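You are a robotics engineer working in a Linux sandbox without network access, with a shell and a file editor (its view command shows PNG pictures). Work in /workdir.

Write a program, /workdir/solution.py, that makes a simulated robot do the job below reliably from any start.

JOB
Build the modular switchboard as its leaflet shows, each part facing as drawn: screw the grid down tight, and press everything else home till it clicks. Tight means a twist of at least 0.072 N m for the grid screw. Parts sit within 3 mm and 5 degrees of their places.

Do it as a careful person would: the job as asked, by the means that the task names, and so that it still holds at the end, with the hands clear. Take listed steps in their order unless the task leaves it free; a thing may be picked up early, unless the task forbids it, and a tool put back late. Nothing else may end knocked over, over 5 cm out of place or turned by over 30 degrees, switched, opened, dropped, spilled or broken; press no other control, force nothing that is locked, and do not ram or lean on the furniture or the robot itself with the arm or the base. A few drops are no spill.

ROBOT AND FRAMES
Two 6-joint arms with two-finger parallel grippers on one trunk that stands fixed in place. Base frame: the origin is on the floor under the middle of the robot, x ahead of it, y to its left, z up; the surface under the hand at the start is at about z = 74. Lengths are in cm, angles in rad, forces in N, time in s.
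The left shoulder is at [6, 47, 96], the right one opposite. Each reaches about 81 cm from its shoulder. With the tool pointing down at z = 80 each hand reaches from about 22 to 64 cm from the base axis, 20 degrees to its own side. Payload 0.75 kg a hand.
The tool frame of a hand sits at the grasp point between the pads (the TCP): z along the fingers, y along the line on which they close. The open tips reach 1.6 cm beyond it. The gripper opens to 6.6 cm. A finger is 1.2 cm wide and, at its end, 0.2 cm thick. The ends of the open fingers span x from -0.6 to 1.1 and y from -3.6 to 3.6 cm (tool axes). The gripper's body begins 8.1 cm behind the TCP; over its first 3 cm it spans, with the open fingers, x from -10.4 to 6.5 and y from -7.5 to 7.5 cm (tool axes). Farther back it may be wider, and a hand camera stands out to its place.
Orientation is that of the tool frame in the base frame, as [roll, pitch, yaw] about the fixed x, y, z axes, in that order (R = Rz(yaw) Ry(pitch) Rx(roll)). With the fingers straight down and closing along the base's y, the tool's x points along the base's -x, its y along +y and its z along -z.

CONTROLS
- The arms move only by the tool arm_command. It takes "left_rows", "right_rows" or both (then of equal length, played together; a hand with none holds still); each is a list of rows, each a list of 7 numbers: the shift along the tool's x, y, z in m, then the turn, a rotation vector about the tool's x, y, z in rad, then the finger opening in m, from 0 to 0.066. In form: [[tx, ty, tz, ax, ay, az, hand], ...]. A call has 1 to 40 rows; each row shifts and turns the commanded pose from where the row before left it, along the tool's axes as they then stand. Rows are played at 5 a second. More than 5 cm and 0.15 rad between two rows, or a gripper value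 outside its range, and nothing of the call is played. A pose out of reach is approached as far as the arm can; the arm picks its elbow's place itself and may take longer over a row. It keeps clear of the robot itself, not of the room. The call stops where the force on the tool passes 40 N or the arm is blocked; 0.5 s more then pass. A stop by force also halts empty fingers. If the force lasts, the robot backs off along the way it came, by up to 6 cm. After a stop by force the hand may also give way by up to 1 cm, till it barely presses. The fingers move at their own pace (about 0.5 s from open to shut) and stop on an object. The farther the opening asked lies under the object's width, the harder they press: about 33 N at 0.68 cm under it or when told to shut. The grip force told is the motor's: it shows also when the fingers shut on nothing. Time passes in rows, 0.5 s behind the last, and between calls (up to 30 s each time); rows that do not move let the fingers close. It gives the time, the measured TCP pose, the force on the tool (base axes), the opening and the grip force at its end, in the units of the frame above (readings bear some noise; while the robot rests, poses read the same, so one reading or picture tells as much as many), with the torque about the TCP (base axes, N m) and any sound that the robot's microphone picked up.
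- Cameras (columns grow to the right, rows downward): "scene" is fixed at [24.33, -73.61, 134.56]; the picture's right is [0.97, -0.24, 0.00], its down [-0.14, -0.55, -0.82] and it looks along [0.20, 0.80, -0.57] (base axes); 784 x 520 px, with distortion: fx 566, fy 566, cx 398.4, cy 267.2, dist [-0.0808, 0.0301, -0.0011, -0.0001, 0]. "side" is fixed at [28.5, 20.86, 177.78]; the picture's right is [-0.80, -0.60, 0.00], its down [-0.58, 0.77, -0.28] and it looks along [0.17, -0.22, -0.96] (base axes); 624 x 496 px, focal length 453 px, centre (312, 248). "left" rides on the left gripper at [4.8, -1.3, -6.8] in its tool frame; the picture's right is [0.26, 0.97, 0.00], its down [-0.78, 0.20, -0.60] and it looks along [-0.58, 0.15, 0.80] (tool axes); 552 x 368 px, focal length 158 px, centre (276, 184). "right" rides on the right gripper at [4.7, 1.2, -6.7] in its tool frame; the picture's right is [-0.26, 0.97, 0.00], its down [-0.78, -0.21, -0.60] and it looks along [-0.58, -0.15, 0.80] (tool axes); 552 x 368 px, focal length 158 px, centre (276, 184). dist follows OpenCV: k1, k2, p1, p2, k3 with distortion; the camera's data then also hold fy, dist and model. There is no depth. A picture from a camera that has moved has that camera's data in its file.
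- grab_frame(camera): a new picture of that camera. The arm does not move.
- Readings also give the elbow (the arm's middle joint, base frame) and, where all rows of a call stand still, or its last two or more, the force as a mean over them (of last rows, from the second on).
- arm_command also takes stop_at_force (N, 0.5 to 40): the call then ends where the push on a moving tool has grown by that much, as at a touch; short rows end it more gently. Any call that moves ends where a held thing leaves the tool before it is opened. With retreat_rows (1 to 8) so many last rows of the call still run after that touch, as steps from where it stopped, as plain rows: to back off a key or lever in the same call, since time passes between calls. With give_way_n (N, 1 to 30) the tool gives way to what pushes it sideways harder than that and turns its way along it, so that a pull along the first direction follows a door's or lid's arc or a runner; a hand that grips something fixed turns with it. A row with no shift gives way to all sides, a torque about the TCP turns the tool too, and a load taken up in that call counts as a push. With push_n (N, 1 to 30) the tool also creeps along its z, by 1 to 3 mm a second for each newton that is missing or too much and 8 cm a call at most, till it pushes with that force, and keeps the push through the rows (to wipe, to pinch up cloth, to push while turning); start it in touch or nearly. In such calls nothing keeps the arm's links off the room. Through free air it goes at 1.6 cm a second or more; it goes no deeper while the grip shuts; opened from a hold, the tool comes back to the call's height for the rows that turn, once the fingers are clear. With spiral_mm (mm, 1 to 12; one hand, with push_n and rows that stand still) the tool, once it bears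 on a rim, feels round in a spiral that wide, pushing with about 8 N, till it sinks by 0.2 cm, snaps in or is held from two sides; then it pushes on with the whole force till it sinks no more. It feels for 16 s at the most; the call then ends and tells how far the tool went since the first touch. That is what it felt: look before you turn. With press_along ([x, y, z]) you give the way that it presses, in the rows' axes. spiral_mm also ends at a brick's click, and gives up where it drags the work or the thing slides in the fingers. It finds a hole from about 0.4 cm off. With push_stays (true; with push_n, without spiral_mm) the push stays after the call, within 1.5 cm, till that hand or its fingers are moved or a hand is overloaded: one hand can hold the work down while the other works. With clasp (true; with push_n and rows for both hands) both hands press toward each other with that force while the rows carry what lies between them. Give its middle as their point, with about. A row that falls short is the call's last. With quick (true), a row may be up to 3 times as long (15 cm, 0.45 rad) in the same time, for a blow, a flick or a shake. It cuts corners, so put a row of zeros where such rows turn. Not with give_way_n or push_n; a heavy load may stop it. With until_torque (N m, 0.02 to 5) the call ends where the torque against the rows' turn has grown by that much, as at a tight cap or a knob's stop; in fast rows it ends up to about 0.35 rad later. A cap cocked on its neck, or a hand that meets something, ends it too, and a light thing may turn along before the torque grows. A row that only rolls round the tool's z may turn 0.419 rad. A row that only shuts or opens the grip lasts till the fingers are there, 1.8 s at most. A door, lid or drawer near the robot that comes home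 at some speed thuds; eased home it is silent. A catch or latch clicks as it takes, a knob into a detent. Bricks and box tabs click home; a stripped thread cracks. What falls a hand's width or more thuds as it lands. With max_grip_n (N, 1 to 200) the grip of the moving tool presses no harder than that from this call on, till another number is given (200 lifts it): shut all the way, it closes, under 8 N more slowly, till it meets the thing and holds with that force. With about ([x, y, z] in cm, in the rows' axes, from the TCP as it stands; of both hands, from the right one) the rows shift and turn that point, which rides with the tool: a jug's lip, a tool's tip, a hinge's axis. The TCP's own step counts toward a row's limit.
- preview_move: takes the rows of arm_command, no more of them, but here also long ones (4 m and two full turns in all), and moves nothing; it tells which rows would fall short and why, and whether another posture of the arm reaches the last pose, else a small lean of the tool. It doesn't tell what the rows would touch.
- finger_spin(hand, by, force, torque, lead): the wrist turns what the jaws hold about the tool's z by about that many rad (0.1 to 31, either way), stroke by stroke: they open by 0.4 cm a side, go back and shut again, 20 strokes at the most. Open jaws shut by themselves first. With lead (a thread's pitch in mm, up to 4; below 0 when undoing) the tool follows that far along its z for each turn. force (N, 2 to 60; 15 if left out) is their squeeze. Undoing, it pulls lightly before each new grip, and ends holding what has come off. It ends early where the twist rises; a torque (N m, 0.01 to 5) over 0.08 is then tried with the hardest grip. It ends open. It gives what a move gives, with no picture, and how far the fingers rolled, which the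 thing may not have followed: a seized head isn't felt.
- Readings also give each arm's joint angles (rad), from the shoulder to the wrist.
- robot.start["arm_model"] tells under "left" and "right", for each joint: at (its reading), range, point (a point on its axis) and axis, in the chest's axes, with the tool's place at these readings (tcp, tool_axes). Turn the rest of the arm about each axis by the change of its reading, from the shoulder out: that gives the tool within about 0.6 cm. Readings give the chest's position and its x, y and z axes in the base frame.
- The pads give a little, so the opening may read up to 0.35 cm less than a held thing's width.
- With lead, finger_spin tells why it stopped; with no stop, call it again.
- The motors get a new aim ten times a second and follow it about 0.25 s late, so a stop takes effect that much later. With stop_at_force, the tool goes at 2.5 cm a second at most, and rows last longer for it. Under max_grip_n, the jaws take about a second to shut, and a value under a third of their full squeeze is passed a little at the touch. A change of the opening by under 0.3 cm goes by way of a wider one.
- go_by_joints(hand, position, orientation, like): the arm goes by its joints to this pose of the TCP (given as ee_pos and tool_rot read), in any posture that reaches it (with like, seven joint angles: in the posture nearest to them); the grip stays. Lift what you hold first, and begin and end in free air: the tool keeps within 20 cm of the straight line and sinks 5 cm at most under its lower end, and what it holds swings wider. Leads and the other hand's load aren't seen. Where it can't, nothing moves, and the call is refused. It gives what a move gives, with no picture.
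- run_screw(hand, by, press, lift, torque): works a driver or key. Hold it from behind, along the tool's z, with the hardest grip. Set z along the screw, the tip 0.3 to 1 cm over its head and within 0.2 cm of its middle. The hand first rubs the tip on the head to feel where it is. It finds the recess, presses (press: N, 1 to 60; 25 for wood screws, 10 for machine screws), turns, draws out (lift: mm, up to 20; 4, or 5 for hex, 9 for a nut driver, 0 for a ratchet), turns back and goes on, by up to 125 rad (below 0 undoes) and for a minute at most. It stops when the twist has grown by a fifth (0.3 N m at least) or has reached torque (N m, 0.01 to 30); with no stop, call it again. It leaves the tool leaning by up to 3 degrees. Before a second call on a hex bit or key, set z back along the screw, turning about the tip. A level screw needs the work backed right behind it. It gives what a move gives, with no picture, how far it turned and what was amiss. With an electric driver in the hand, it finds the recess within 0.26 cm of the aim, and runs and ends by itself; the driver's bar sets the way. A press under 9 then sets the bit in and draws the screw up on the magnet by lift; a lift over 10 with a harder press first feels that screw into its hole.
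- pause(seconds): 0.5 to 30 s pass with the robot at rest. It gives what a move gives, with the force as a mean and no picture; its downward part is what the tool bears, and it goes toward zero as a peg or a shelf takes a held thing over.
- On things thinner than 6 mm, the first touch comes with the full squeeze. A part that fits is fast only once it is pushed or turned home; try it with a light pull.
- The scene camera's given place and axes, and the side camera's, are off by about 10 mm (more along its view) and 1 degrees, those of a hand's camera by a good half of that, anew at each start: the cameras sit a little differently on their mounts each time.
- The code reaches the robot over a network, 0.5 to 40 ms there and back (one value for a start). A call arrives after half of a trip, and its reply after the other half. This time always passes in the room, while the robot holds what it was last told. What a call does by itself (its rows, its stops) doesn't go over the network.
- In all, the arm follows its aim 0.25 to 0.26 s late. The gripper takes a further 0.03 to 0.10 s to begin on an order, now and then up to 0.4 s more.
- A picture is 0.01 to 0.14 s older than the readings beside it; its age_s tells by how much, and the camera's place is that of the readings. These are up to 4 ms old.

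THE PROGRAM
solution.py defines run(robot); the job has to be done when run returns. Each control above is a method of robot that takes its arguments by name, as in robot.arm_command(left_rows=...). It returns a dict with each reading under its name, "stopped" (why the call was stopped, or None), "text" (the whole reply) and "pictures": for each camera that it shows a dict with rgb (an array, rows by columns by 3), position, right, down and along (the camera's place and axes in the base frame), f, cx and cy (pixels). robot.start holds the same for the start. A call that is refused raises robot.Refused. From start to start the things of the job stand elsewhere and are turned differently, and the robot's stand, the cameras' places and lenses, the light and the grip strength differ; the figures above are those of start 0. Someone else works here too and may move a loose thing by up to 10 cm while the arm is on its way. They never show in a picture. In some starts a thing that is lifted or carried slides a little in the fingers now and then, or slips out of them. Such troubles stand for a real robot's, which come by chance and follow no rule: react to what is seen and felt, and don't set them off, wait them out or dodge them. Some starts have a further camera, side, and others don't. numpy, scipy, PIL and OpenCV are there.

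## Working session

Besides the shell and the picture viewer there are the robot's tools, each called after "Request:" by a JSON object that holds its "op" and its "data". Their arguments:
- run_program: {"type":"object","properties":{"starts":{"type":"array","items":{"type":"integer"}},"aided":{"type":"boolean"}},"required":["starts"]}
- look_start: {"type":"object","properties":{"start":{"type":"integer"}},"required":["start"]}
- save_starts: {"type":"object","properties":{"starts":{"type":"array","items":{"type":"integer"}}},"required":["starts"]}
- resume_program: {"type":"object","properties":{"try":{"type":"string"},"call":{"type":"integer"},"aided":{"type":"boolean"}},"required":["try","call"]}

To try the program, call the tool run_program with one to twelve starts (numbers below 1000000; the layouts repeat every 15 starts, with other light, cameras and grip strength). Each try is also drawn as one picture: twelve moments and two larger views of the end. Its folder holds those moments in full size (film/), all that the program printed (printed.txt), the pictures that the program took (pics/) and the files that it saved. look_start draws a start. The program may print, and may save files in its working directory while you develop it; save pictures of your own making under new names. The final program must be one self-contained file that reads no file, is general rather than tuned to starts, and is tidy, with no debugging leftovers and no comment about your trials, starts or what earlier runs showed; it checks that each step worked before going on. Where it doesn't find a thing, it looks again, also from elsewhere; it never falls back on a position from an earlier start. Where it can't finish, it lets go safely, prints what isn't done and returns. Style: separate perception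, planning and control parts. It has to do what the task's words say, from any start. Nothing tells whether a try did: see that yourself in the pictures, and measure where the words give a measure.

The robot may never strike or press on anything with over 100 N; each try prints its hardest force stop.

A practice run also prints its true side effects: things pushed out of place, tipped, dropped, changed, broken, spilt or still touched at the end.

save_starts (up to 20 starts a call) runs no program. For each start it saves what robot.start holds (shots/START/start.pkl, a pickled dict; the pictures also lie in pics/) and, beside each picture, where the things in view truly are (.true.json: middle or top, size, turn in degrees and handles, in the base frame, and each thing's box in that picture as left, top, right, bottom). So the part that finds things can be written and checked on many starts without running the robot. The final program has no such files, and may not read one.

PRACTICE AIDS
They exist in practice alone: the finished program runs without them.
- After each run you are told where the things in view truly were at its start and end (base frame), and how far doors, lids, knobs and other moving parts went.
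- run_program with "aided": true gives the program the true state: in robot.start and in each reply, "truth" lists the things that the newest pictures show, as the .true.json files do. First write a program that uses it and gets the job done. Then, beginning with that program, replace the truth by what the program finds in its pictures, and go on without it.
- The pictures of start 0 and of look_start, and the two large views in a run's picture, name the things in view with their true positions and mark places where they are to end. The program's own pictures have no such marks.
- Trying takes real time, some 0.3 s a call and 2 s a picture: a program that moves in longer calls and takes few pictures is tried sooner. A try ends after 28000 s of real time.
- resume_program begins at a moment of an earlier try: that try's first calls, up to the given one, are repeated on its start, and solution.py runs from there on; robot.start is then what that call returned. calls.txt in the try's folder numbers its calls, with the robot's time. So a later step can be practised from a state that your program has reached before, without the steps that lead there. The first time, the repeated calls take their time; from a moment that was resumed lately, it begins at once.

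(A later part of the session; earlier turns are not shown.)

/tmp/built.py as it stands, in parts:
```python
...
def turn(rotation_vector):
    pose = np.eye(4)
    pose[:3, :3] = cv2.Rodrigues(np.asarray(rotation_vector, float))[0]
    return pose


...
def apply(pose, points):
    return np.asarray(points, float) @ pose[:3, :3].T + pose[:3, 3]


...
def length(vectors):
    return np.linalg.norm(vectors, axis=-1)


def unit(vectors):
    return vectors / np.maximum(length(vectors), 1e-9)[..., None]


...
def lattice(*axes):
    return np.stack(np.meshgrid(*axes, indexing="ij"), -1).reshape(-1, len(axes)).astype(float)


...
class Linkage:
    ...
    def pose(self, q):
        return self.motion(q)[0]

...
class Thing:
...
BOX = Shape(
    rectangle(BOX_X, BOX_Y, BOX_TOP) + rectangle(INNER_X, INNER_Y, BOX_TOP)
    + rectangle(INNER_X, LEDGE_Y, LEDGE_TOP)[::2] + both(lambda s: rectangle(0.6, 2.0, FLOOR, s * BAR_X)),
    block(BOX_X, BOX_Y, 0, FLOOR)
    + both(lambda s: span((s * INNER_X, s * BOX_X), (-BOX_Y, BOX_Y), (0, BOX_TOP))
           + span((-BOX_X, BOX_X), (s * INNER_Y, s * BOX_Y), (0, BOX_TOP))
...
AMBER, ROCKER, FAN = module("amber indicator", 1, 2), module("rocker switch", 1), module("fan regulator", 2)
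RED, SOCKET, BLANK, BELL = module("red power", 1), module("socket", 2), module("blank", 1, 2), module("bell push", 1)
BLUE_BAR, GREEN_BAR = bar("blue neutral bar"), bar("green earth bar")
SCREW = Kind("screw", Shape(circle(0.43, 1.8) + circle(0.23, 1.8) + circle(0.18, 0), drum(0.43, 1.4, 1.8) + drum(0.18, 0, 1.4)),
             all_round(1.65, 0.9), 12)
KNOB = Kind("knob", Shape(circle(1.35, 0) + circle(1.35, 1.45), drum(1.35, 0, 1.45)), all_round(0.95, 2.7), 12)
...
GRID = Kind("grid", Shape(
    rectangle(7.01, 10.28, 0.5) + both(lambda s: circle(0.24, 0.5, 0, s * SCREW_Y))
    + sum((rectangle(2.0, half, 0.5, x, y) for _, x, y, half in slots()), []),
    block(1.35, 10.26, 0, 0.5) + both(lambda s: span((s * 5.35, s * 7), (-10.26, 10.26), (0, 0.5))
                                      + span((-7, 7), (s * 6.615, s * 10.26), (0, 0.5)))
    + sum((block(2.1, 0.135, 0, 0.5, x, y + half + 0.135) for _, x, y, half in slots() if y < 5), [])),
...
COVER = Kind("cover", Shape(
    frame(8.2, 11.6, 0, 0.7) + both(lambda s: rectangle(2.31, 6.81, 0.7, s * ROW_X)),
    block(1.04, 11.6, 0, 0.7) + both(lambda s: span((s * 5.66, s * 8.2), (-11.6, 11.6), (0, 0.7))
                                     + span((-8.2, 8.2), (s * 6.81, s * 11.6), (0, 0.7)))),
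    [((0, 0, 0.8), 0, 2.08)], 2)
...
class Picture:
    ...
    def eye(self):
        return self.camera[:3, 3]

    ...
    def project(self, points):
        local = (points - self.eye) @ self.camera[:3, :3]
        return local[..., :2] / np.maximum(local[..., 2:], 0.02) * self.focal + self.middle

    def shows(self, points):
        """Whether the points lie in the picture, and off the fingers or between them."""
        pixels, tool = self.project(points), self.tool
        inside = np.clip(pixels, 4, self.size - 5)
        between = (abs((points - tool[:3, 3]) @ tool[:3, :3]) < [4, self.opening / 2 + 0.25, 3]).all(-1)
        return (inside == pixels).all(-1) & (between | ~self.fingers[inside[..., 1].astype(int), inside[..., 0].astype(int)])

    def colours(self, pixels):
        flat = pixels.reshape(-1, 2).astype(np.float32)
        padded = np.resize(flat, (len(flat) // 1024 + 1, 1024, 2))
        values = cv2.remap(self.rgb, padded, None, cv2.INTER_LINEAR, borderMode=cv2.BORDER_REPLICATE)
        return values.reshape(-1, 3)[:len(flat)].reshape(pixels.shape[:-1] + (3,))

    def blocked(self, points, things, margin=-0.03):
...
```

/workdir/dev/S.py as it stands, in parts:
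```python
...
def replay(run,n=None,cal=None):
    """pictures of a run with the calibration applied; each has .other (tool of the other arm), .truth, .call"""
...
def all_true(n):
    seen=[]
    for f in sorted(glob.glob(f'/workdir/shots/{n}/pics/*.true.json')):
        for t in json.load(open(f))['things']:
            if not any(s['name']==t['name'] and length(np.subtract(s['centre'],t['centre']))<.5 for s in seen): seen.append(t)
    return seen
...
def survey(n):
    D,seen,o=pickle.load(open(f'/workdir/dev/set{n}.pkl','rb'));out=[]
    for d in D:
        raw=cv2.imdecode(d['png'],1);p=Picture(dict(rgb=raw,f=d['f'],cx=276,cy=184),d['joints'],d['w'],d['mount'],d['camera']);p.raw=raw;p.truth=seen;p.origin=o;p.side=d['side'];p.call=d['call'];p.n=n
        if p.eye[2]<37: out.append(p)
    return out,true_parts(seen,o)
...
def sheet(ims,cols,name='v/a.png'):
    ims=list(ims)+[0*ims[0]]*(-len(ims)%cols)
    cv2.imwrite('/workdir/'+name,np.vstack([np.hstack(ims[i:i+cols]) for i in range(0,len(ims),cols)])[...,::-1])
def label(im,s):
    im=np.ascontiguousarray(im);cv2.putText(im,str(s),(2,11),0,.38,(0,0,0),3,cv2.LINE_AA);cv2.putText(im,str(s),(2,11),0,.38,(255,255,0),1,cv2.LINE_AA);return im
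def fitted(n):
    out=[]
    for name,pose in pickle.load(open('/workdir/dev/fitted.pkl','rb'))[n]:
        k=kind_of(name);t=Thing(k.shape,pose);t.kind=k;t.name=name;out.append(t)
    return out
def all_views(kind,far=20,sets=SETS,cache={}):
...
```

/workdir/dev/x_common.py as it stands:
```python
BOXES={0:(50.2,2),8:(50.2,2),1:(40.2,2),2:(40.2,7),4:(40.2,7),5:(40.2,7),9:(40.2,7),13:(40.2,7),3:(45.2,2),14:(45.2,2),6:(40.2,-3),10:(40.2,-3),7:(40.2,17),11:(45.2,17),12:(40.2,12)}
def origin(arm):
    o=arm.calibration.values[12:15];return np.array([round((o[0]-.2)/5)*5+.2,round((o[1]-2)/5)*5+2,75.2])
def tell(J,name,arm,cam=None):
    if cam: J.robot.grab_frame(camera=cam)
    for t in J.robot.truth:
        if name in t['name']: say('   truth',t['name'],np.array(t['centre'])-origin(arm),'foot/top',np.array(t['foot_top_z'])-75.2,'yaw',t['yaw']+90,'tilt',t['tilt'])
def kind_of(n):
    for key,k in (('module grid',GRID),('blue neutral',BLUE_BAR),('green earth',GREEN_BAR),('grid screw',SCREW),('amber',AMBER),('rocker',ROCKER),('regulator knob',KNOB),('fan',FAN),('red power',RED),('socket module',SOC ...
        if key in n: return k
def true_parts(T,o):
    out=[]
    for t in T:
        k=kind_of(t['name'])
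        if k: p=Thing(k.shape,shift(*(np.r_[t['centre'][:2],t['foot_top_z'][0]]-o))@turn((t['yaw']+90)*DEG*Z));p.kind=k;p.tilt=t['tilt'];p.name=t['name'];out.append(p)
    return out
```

View /workdir/v/a.png

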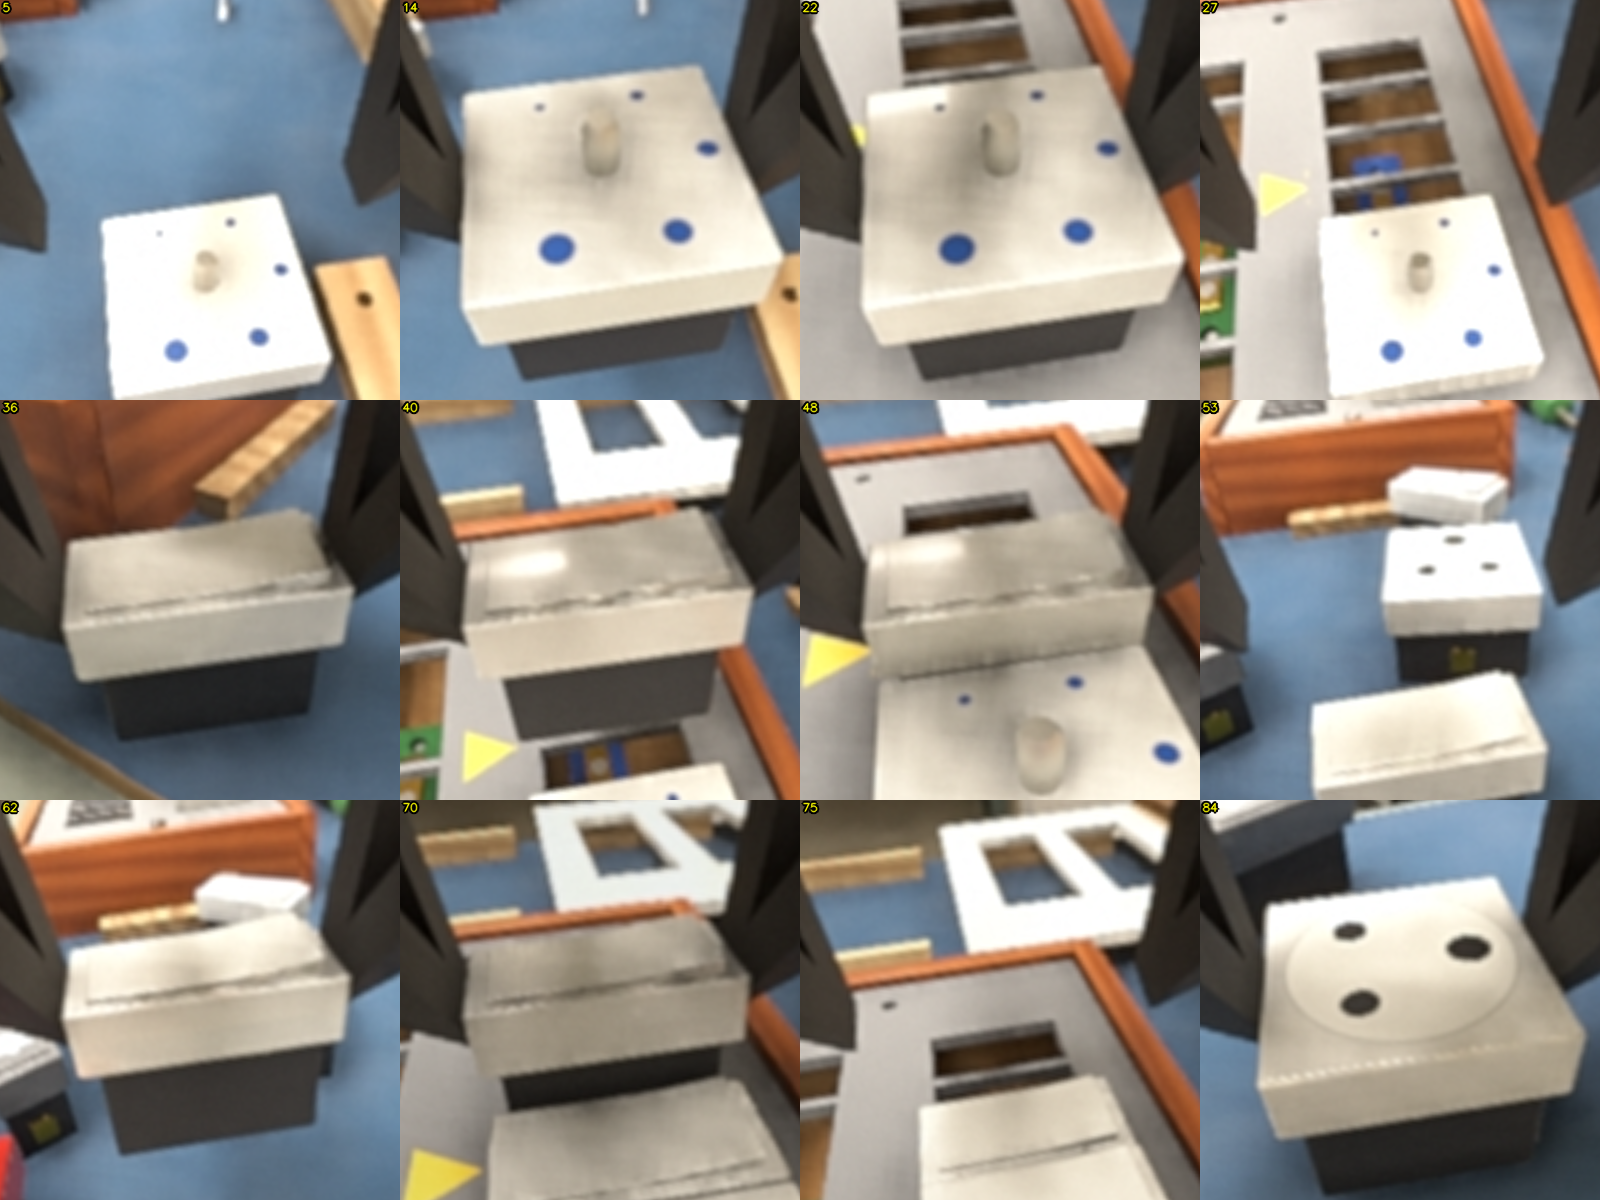

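```bash
cd /workdir && cat > dev/t2.py <<'E'
from dev.S import *
ims=[]
for k in (ROCKER,RED,BELL,KNOB):
  V=all_views(k,30)
  for plane in (-.9,.9):
    zc=3.3 if k is not KNOB else 1
    a=lattice(np.linspace(zc+1.25,zc-1.25,200),np.linspace(-2.5,2.5,400));L=[]
    for d,p,t,e,o in V:
        if k is KNOB:
            if e[2]/d>.85: continue
            g=apply(turn((np.arctan2(e[1],e[0])-np.pi/2)*Z),np.c_[a[:,1],0*a[:,0]+(plane>0)*1.35,a[:,0]])
        elif e[2]/d>.8 or abs(e[1])<1.5*abs(e[0]): continue
        else: g=np.c_[a[:,1],0*a[:,0]+plane*np.sign(e[1]),a[:,0]]
        L.append(cv2.remap(p.raw,p.project(apply(t.pose,g)).reshape(200,400,2).astype(np.float32),None,cv2.INTER_CUBIC))
    im=np.mean(L,0).astype(np.uint8)
    if k is KNOB: im=(255*(im/255)**.6).astype(np.uint8)
    for x in (-1.92,0,1.92):
        for z in (3.5,4,2.3,0,1,1.5): cv2.drawMarker(im,(int(200+x*80),int(100-(z-zc)*80)),(0,255,255),0,5)
    ims.append(label(im,f'{k.name} {len(L)} {plane}'))
sheet([cv2.resize(i,None,fx=1.6,fy=1.6) for i in ims],2)
print([ (t['name'],t['size'],t['foot_top_z']) for n in range(5) for t in all_true(n) if 'knob' in t['name']],[t for t in survey(17)[0][0].truth if 'knob' in t['name']])
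E
python3 -m dev.t2
```

```text
[] [{'name': 'black regulator knob', 'centre': [46.9, -24.5, 75.9], 'size': [2.7, 2.7, 1.5], 'yaw': -80.0, 'tilt': 0, 'foot_top_z': [75.2, 76.7]}]
```

View /workdir/v/a.png

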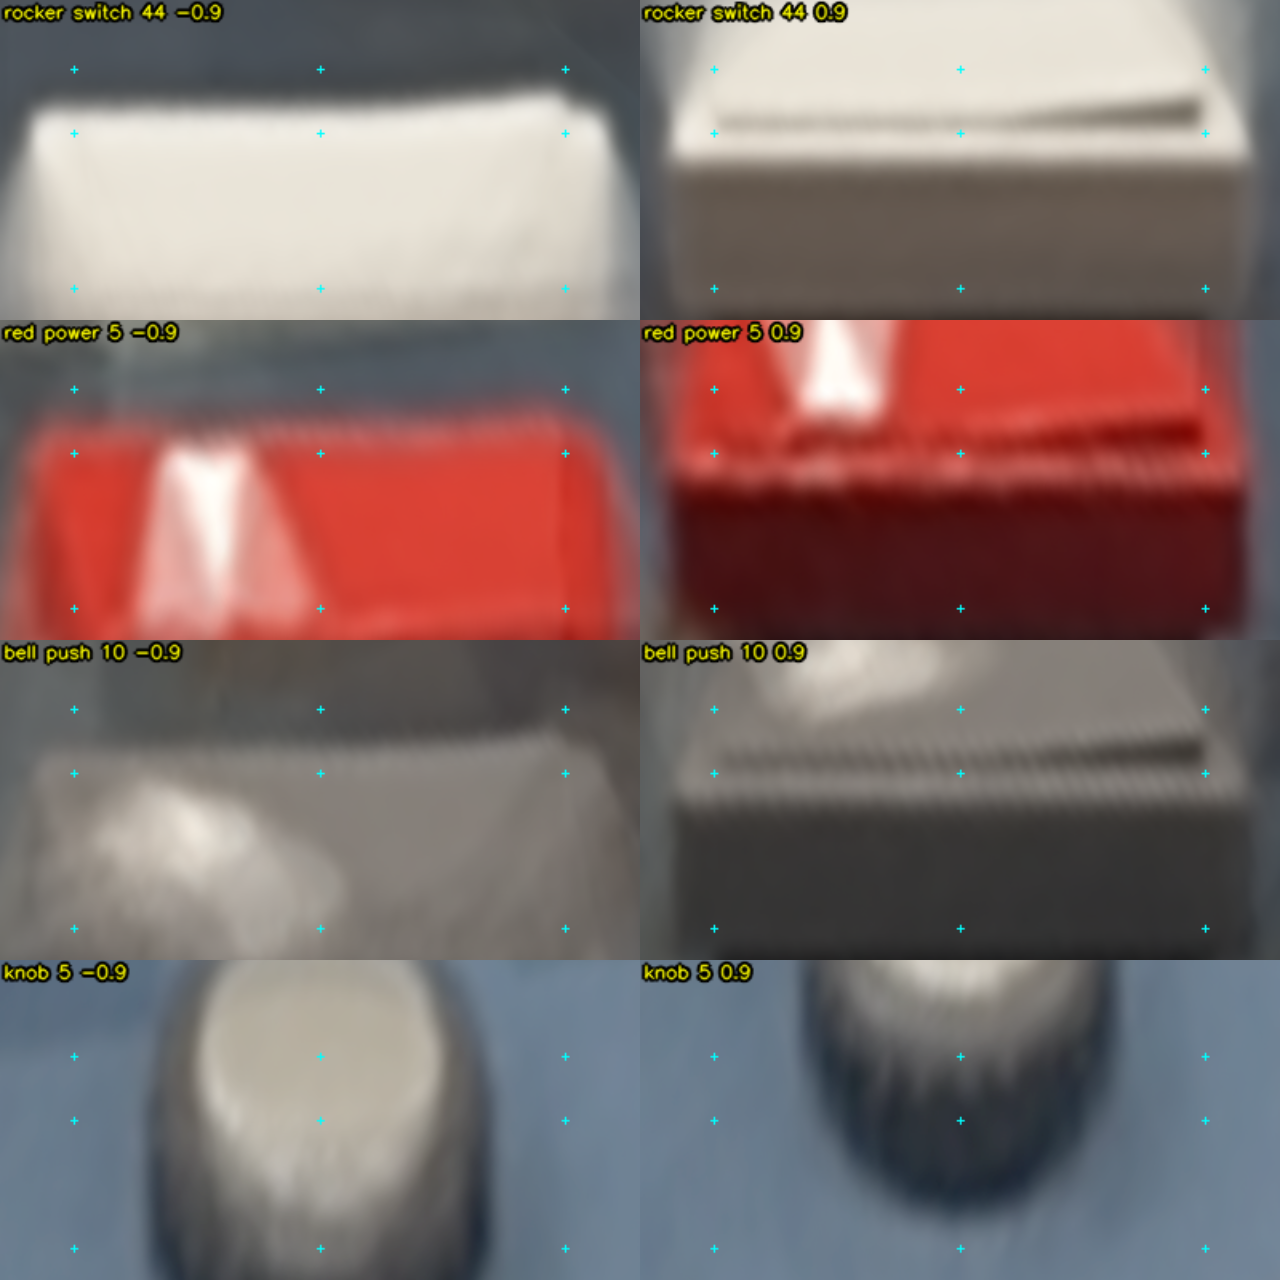

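```bash
cd /workdir && cat > dev/t2.py <<'E'
from dev.S import *
g=lattice(np.arange(-11.3,20,1.),np.arange(-40,39.1,1.),[0])
def white(p,c={}):
    if id(p) not in c:
        q=g[p.shows(g)&(length(g-p.eye)<2.2*p.eye[2])];q=q[~p.blocked(q,[Thing(BOX)],.3)];col=np.log(p.colours(p.project(q))+8)
        b=col[:,2]-col[:,0];c[id(p)]=np.median(col[(b>np.percentile(b,55))&(b<np.percentile(b,90))],0) if len(q)>10 else np.full(3,np.nan)
    return c[id(p)]
def f(c): return np.stack([c.mean(-1),c[...,0]-c[...,2],c[...,1]-(c[...,0]+c[...,2])/2],-1)
for n in SETS:
    P=survey(n)[0]
    for s in ('left','right'):
        w=f(np.array([white(p,{}) for p in P if p.side==s]));print(n,s,np.nanmedian(w,0),np.nanstd(w,0),end=' | ')
    print()
for k,name,pt in ((ROCKER,'top',(0,0,3.65)),(ROCKER,'side',(0,1.12,2.9)),(ROCKER,'body',(0,.92,.5)),(BLANK,'top',(0,0,3.5)),(BLANK,'side',(0,1.12,2.9)),(BELL,'top',(.8,0,3.7)),(BELL,'icon',(-.9,0,3.65)),(RED,'top',(.8,0,3.7)),(RED,'mark',(-.9,0,3.65)),(AMBER,'lens',(0,0,3.6)),(AMBER,'rim',(1.75,0,3.5)),(SOCKET,'hole',(1.16,0,3.53)),(FAN,'dot',(-.88,-1.52,3.5)),(KNOB,'disc',(0,0,1.5)),(KNOB,'rim',(1.17,0,1.46)),(GREEN_BAR,'top',(.62,2.4,1)),(BLUE_BAR,'top',(.62,2.4,1)),(BLUE_BAR,'brass',(0,0,1.35)),(SCREW,'head',(.25,0,1.8)),(GRID,'top',(0,4,.5)),(GRID,'arrow',(0,0,.5)),(COVER,'top',(0,0,.7))):
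    pt=np.array([pt],float);C={}
    for d,p,t,e,o in all_views(k,27) if k not in(GRID,COVER) else [(0,p,t,0,0) for n in SETS for t in fitted(n) if t.kind is k for p in survey(n)[0] if length(p.eye-t.pose[:3,3])<27 and p.shows(apply(t.pose,pt))[0]]:
        q=apply(t.pose,pt)
        if not p.blocked(q,[t])[0] and (name not in('side','body') or e[1]>.4*d): C.setdefault(p.n,[]).append(f(np.log(p.colours(p.project(q))[0]+8)-white(p)))
    A=np.concatenate(list(C.values()));M=np.array([np.nanmedian(v,0) for v in C.values()])
    print(k.name,name,len(A),np.nanmedian(A,0),'sd',np.nanstd(A,0),'per start',M.min(0),M.max(0))
E
python3 -m dev.t2
```

```text
15 left [ 4.26 -0.3   0.01] [0.13 0.03 0.01] | 15 right [ 4.38 -0.31  0.02] [0.09 0.02 0.  ] | 
17 left [ 4.2  -0.26  0.01] [0.17 0.05 0.01] | 17 right [ 4.47 -0.39  0.  ] [0.14 0.06 0.01] | 
18 left [ 4.44 -0.24  0.02] [0.14 0.05 0.01] | 18 right [ 4.56 -0.27  0.03] [0.14 0.03 0.  ] | 
21 left [ 4.34 -0.36  0.01] [0.14 0.04 0.01] | 21 right [ 4.47 -0.36  0.  ] [0.1  0.02 0.  ] | 
22 left [ 4.24 -0.43  0.02] [0.19 0.06 0.01] | 22 right [ 4.41 -0.5   0.02] [0.1  0.04 0.01] | 
26 left [ 4.19 -0.36  0.01] [0.14 0.05 0.01] | 26 right [ 4.52 -0.46  0.02] [0.08 0.03 0.  ] | 
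27 left [ 4.18 -0.38 -0.  ] [0.16 0.05 0.01] | 27 right [ 4.34 -0.38 -0.  ] [0.15 0.09 0.01] | 
40 left [ 4.18 -0.39  0.01] [0.16 0.05 0.01] | 40 right [ 4.42 -0.39  0.01] [0.12 0.05 0.01] | 
rocker switch top 150 [0.95 0.48 0.  ] sd [0.12 0.06 0.01] per start [ 0.87  0.45 -0.01] [1.   0.5  0.01]
rocker switch side 29 [ 0.02  0.49 -0.01] sd [0.17 0.04 0.01] per start [-0.08  0.46 -0.02] [0.22 0.52 0.01]
rocker switch body 29 [-1.28  0.24 -0.03] sd [0.25 0.09 0.03] per start [-1.55  0.15 -0.05] [-1.03  0.28  0.  ]
blank top 24 [0.83 0.7  0.05] sd [0.12 0.04 0.01] per start [0.78 0.6  0.04] [0.94 0.73 0.07]
blank side 2 [0.16 0.65 0.04] sd [0.02 0.01 0.  ] per start [0.16 0.65 0.04] [0.16 0.65 0.04]
bell push top 33 [ 0.48  0.45 -0.01] sd [0.22 0.03 0.01] per start [ 0.39  0.41 -0.02] [ 0.66  0.47 -0.01]
bell push icon 33 [ 1.    0.46 -0.  ] sd [0.14 0.06 0.01] per start [ 0.9   0.34 -0.01] [1.28 0.52 0.01]
red power top 44 [-0.02  1.64 -0.48] sd [0.38 0.45 0.14] per start [-0.23  1.19 -0.52] [ 0.42  1.78 -0.33]
red power mark 44 [ 0.99  0.47 -0.  ] sd [0.14 0.05 0.02] per start [ 0.91  0.41 -0.02] [1.06 0.53 0.  ]
amber indicator lens 34 [0.14 2.18 0.25] sd [0.22 0.5  0.19] per start [-0.01  1.53  0.06] [0.47 2.59 0.41]
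amber indicator rim 34 [ 0.92  0.49 -0.  ] sd [0.12 0.05 0.01] per start [ 0.85  0.42 -0.  ] [1.   0.54 0.01]
socket hole 20 [-0.51  0.56  0.01] sd [0.22 0.06 0.01] per start [-0.81  0.53 -0.01] [-0.24  0.7   0.03]
fan regulator dot 14 [ 0.17 -0.08 -0.09] sd [0.24 0.26 0.02] per start [-0.22 -0.36 -0.1 ] [ 0.66  0.36 -0.04]
knob disc 17 [0.66 0.56 0.01] sd [0.2  0.07 0.01] per start [ 0.47  0.45 -0.  ] [1.02 0.62 0.02]
knob rim 17 [-0.3   0.41 -0.02] sd [0.19 0.1  0.01] per start [-0.59  0.18 -0.03] [-0.1   0.47 -0.01]
green earth bar top 18 [-0.11  0.44  0.51] sd [0.12 0.08 0.07] per start [-0.35  0.4   0.43] [-0.04  0.59  0.56]
blue neutral bar top 23 [ 0.05 -0.35 -0.09] sd [0.22 0.16 0.02] per start [-0.04 -0.44 -0.11] [ 0.24 -0.12 -0.07]
blue neutral bar brass 23 [0.28 1.29 0.21] sd [0.35 0.4  0.11] per start [0.03 0.58 0.09] [0.69 1.5  0.3 ]
screw head 65 [ 0.5   0.47 -0.01] sd [0.32 0.07 0.01] per start [ 0.18  0.36 -0.02] [ 0.68  0.49 -0.  ]
grid top 29 [ 0.79  0.37 -0.  ] sd [0.14 0.04 0.01] per start [ 0.69  0.35 -0.01] [0.84 0.39 0.01]
grid arrow 34 [0.74 1.59 0.47] sd [0.18 0.27 0.11] per start [0.56 1.4  0.41] [0.88 1.83 0.53]
cover top 29 [1.07 0.47 0.01] sd [0.11 0.07 0.01] per start [ 1.01  0.4  -0.  ] [1.19 0.52 0.02]
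```

```bash
cd /workdir && cat > dev/t2.py <<'E'
from dev.S import *
import matplotlib
E
python3 -m dev.t2 2>&1 | tail -1; cat > dev/t2.py <<'E'
from dev.S import *
R=[]
for d,p,t,e,o in all_views(ROCKER,34):
    def L(pts): return np.log(p.colours(p.project(apply(t.pose,pts))).mean(-1)+8)
    s=np.sign(e[1]);xs=np.linspace(1.0,1.75,8)
    wall=lattice(xs,[.9*s],[3.65]);top=lattice(xs,[.45*s],[3.77])
    side=(L(top)-L(wall)).mean()-(L(top*[-1,1,1])-L(wall*[-1,1,1])).mean()
    s=np.sign(e[0]);ys=np.linspace(-.6,.6,8)
    end=(L(lattice([1.45*s],ys,[3.77]))-L(lattice([1.9*s],ys,[3.68]))).mean()
    def px(a,b,c):
        u=p.project(apply(t.pose,[a,b,c]));n=unit(u[2]-u[0])[::-1]*[-1,1];return abs((u[1]-u[0])@n)
    R.append((px((1.4,0,3.5),(1.4,0,3.8),(0,0,3.5)),px((1.4,0,3.5),(1.4,.3,3.5),(0,0,3.5)),side,px((1.9*s,0,3.5),(1.9*s,0,3.8),(1.9*s,1,3.5)),s,end,p.n,d))
R=np.array(R)
for a,b in ((0,.5),(.5,1),(1,1.5),(1.5,2),(2,3),(3,9)):
  for c,e in((0,1.5),(1.5,2.5),(2.5,20)):
    m=(R[:,0]>a)&(R[:,0]<b)&(R[:,1]>c)&(R[:,1]<e)
    if m.any(): print('side',a,b,c,m.sum(),np.percentile(R[m,2]*100,[0,10,50,90,100]).round(1))
for a,b in ((0,.5),(.5,1),(1,1.5),(1.5,2),(2,3),(3,9)):
    for s in(1,-1):
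        m=(R[:,3]>a)&(R[:,3]<b)&(R[:,4]==s)
        if m.any(): print('end',s,a,b,m.sum(),np.percentile(R[m,5]*100,[0,10,50,90,100]).round(1))
E
python3 -m dev.t2
```

```text
ModuleNotFoundError: No module named 'matplotlib'
side 0 0.5 1.5 18 [-3.3 -1.   2.   7.2  9. ]
side 0 0.5 2.5 28 [-10.7  -0.9   4.1  10.6  11.2]
side 0.5 1 0 6 [1.7 2.8 5.4 8.9 9.2]
side 0.5 1 1.5 21 [-0.5  1.5  6.5 12.3 14.2]
side 0.5 1 2.5 23 [-1.4  3.8 11.1 16.3 23.1]
side 1 1.5 0 30 [ 4.5  7.9 13.  17.  19. ]
side 1 1.5 1.5 21 [-0.3  4.8 11.3 15.1 24. ]
side 1 1.5 2.5 8 [ 2.7  5.9 13.4 17.  18.4]
side 1.5 2 0 16 [ 9.3 13.  19.  26.8 33.9]
side 1.5 2 1.5 17 [10.6 13.3 17.4 24.8 30.9]
side 1.5 2 2.5 15 [10.4 11.2 18.  25.7 28.4]
side 2 3 0 8 [ 8.6 16.7 23.2 26.4 27.2]
side 2 3 1.5 16 [14.  17.8 24.7 39.3 43. ]
side 2 3 2.5 10 [13.6 19.9 26.3 34.9 37.5]
side 3 9 2.5 3 [44.5 48.3 63.2 63.9 64.1]
end 1 0 0.5 45 [-8.1  0.3  5.7 14.9 23.5]
end -1 0 0.5 36 [-1.  -0.6  1.9  5.2 11.4]
end 1 0.5 1 18 [ 3.5  6.5 14.8 22.9 33.3]
end -1 0.5 1 22 [-1.  -0.   1.9  6.   6.3]
end 1 1 1.5 33 [10.1 13.7 22.5 36.9 48.8]
end -1 1 1.5 35 [-3.   0.9  3.9  6.6  8.5]
end 1 1.5 2 16 [15.8 18.8 32.9 44.9 46.9]
end -1 1.5 2 19 [-1.1  1.7  5.6 10.3 12.2]
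end 1 2 3 9 [22.3 24.7 36.9 50.2 75.3]
end -1 2 3 6 [4.9 4.9 8.3 9.5 9.9]
end 1 3 9 1 [92.5 92.5 92.5 92.5 92.5]
```

```bash
cd /workdir && cat >> dev/S.py <<'E'
def mosaic(P,z,xs=(-16,22),ys=(-43,42),c=.1):
    a,b=np.arange(xs[1],xs[0],-c),np.arange(ys[1],ys[0],-c);g=lattice(a,b,[z]).reshape(len(a),len(b),3);S=0;W=1e-30
    for p in P:
        w=p.shows(g)*((p.eye[2]-z)/length(g-p.eye))**30/length(g-p.eye)**4;S=S+w[...,None]*p.colours(p.project(g));W=W+w
    im=np.ascontiguousarray(np.clip(S/W[...,None],0,255).astype(np.uint8))
    for x in range(-15,25,5):
        for y in range(-40,45,5): cv2.drawMarker(im,(int((ys[1]-y)/c),int((xs[1]-x)/c)),(0,255,255),0,5)
    return im
E
cat > dev/t2.py <<'E'
from dev.S import *
sheet([label(mosaic(survey(n)[0],1.2),n) for n in (17,18,21,22,27,40)],2)
for n in range(15):
    o=np.r_[BOXES[n],75.2]
    print(n,[(t['name'][-6:],(np.r_[t['centre'][:2],t['foot_top_z'][0]]-o).round(1).tolist())+((t['size'],t['yaw']) if 'driver' in t['name'] else ()) for t in all_true(n) if 'screw' in t['name']])
for n in (21,27): print([(np.array(t['centre'])-survey(n)[0][0].origin,t) for t in survey(n)[0][0].truth if 'driver' in t['name']])
E
python3 -m dev.t2
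```

```text
0 [(' screw', [-14.0, -11.9, -1.2]), (' screw', [0.8, -26.6, 0.0])]
1 [(' screw', [6.4, -28.8, 0.0]), (' screw', [14.7, -12.8, 0.0])]
2 [(' screw', [15.7, -11.9, 0.0]), (' screw', [11.5, -34.5, 0.0])]
3 [(' screw', [-0.5, -29.7, 0.0]), (' screw', [16.7, -40.3, 0.0])]
4 [(' screw', [17.9, -39.1, 0.0]), (' screw', [12.3, -24.4, 0.0])]
5 [(' screw', [16.2, -14.3, 0.0]), (' screw', [13.2, -29.3, 0.0])]
6 []
7 [(' screw', [13.3, -31.5, 0.0])]
8 [(' screw', [15.2, -14.8, 0.0]), (' screw', [18.2, -29.6, 0.0])]
9 [(' screw', [4.2, -20.5, 0.0]), (' screw', [16.9, -35.6, 0.0])]
10 []
11 []
12 [(' screw', [-1.6, -40.3, 0.0])]
13 [(' screw', [-2.4, -32.2, 0.0])]
14 [(' screw', [11.3, -7.6, 0.0]), (' screw', [-5.8, -31.3, 0.0])]
[(array([15.3,  0.5,  1.5]), {'name': 'cross screwdriver', 'centre': [55.5, -2.5, 76.7], 'size': [20.4, 3.4, 3.1], 'yaw': -90.0, 'tilt': 0, 'foot_top_z': [75.2, 78.3], 'handles': [[55.5, 3.2, 76.7]]})]
[(array([15.3,  0.5,  1.5]), {'name': 'cross screwdriver', 'centre': [55.5, 12.5, 76.7], 'size': [20.4, 3.4, 3.1], 'yaw': -90.0, 'tilt': 0, 'foot_top_z': [75.2, 78.3], 'handles': [[55.5, 18.1, 76.7]]})]
```

View /workdir/v/a.png

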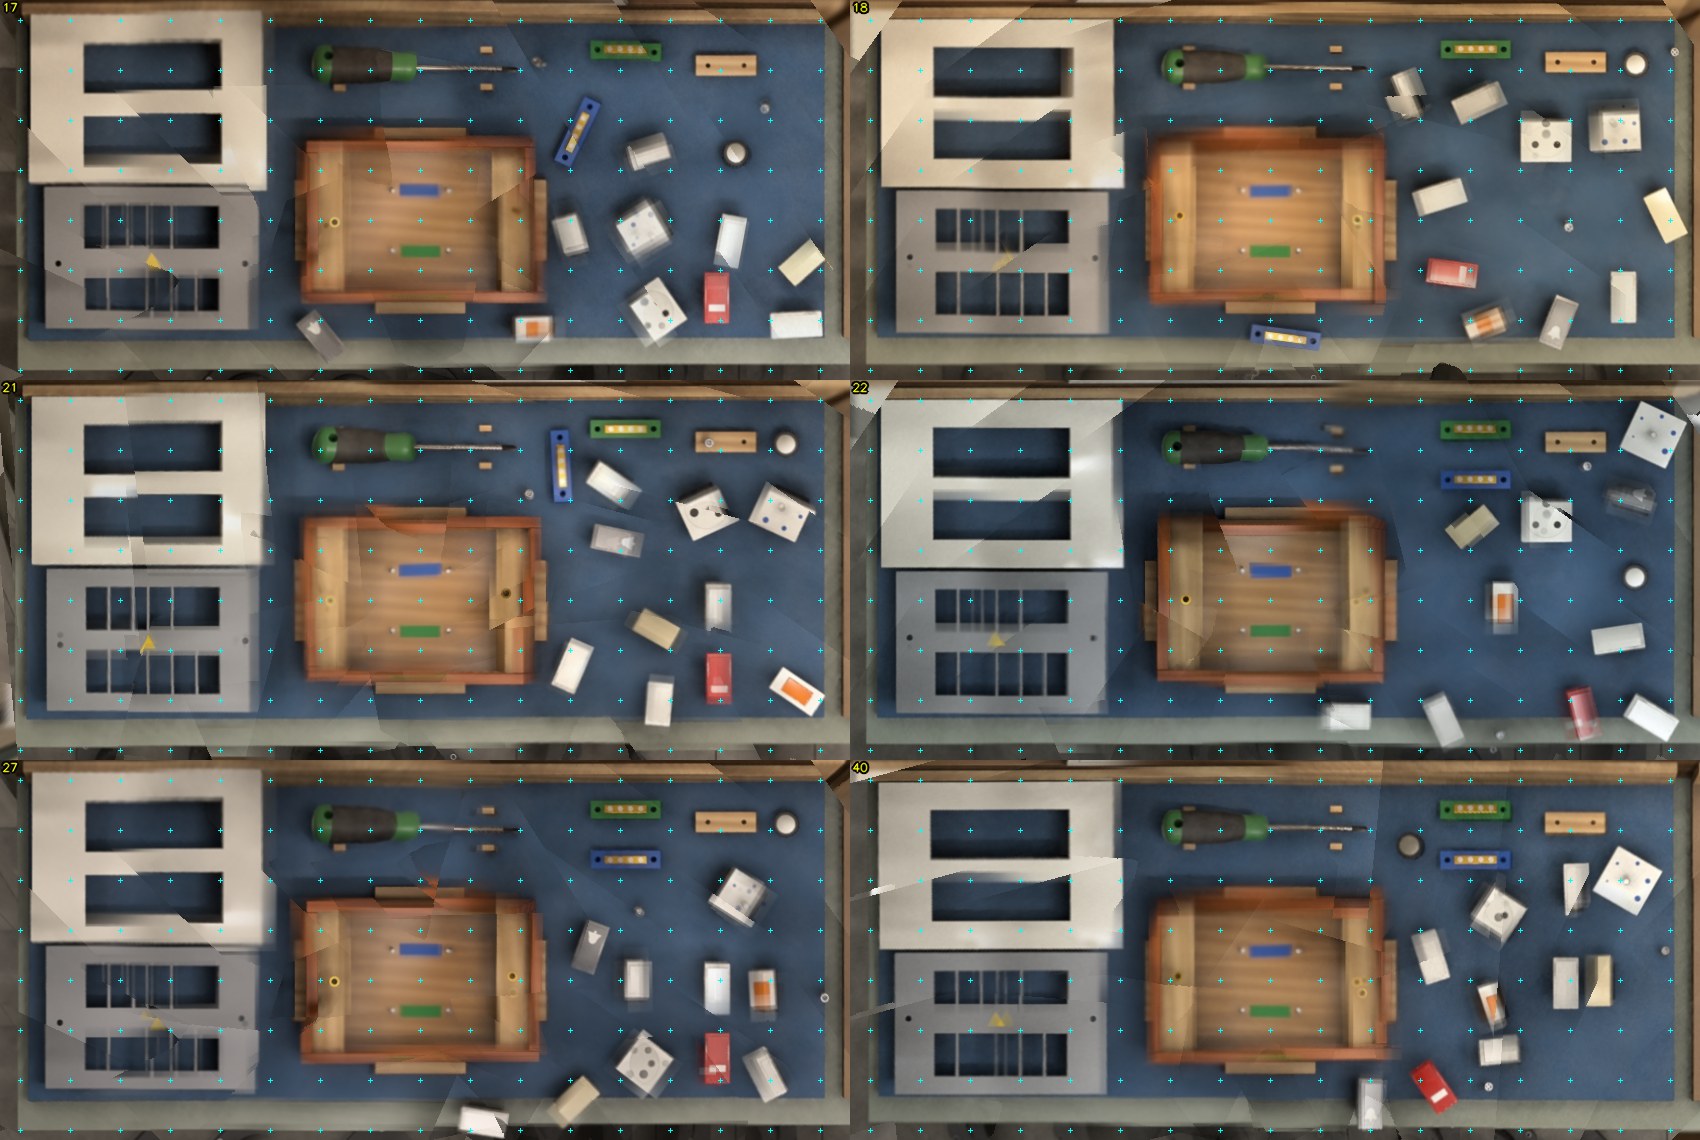

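```bash
cd /workdir && cat > dev/t2.py <<'E'
from dev.S import *
print([(t.pose[:3,3]) for t in survey(21)[1] if t.kind is SCREW])
P=replay('021',1)
sheet([p.raw for p in P if p.call in (22,70,75,99)],2,'v/b.png')
ims=[mosaic(P,z,(-16,22),(0,42)) for z in (0,2.2)]+[mosaic(survey(21)[0],z,(-16,22),(-36,6)) for z in (.8,1.5)]
sheet(ims,4)
E
python3 -m dev.t2 | grep -v '  ! '
```

```text
[array([ 10.6, -10.8,   0. ]), array([ 15.7, -28.7,   0.5])]
```

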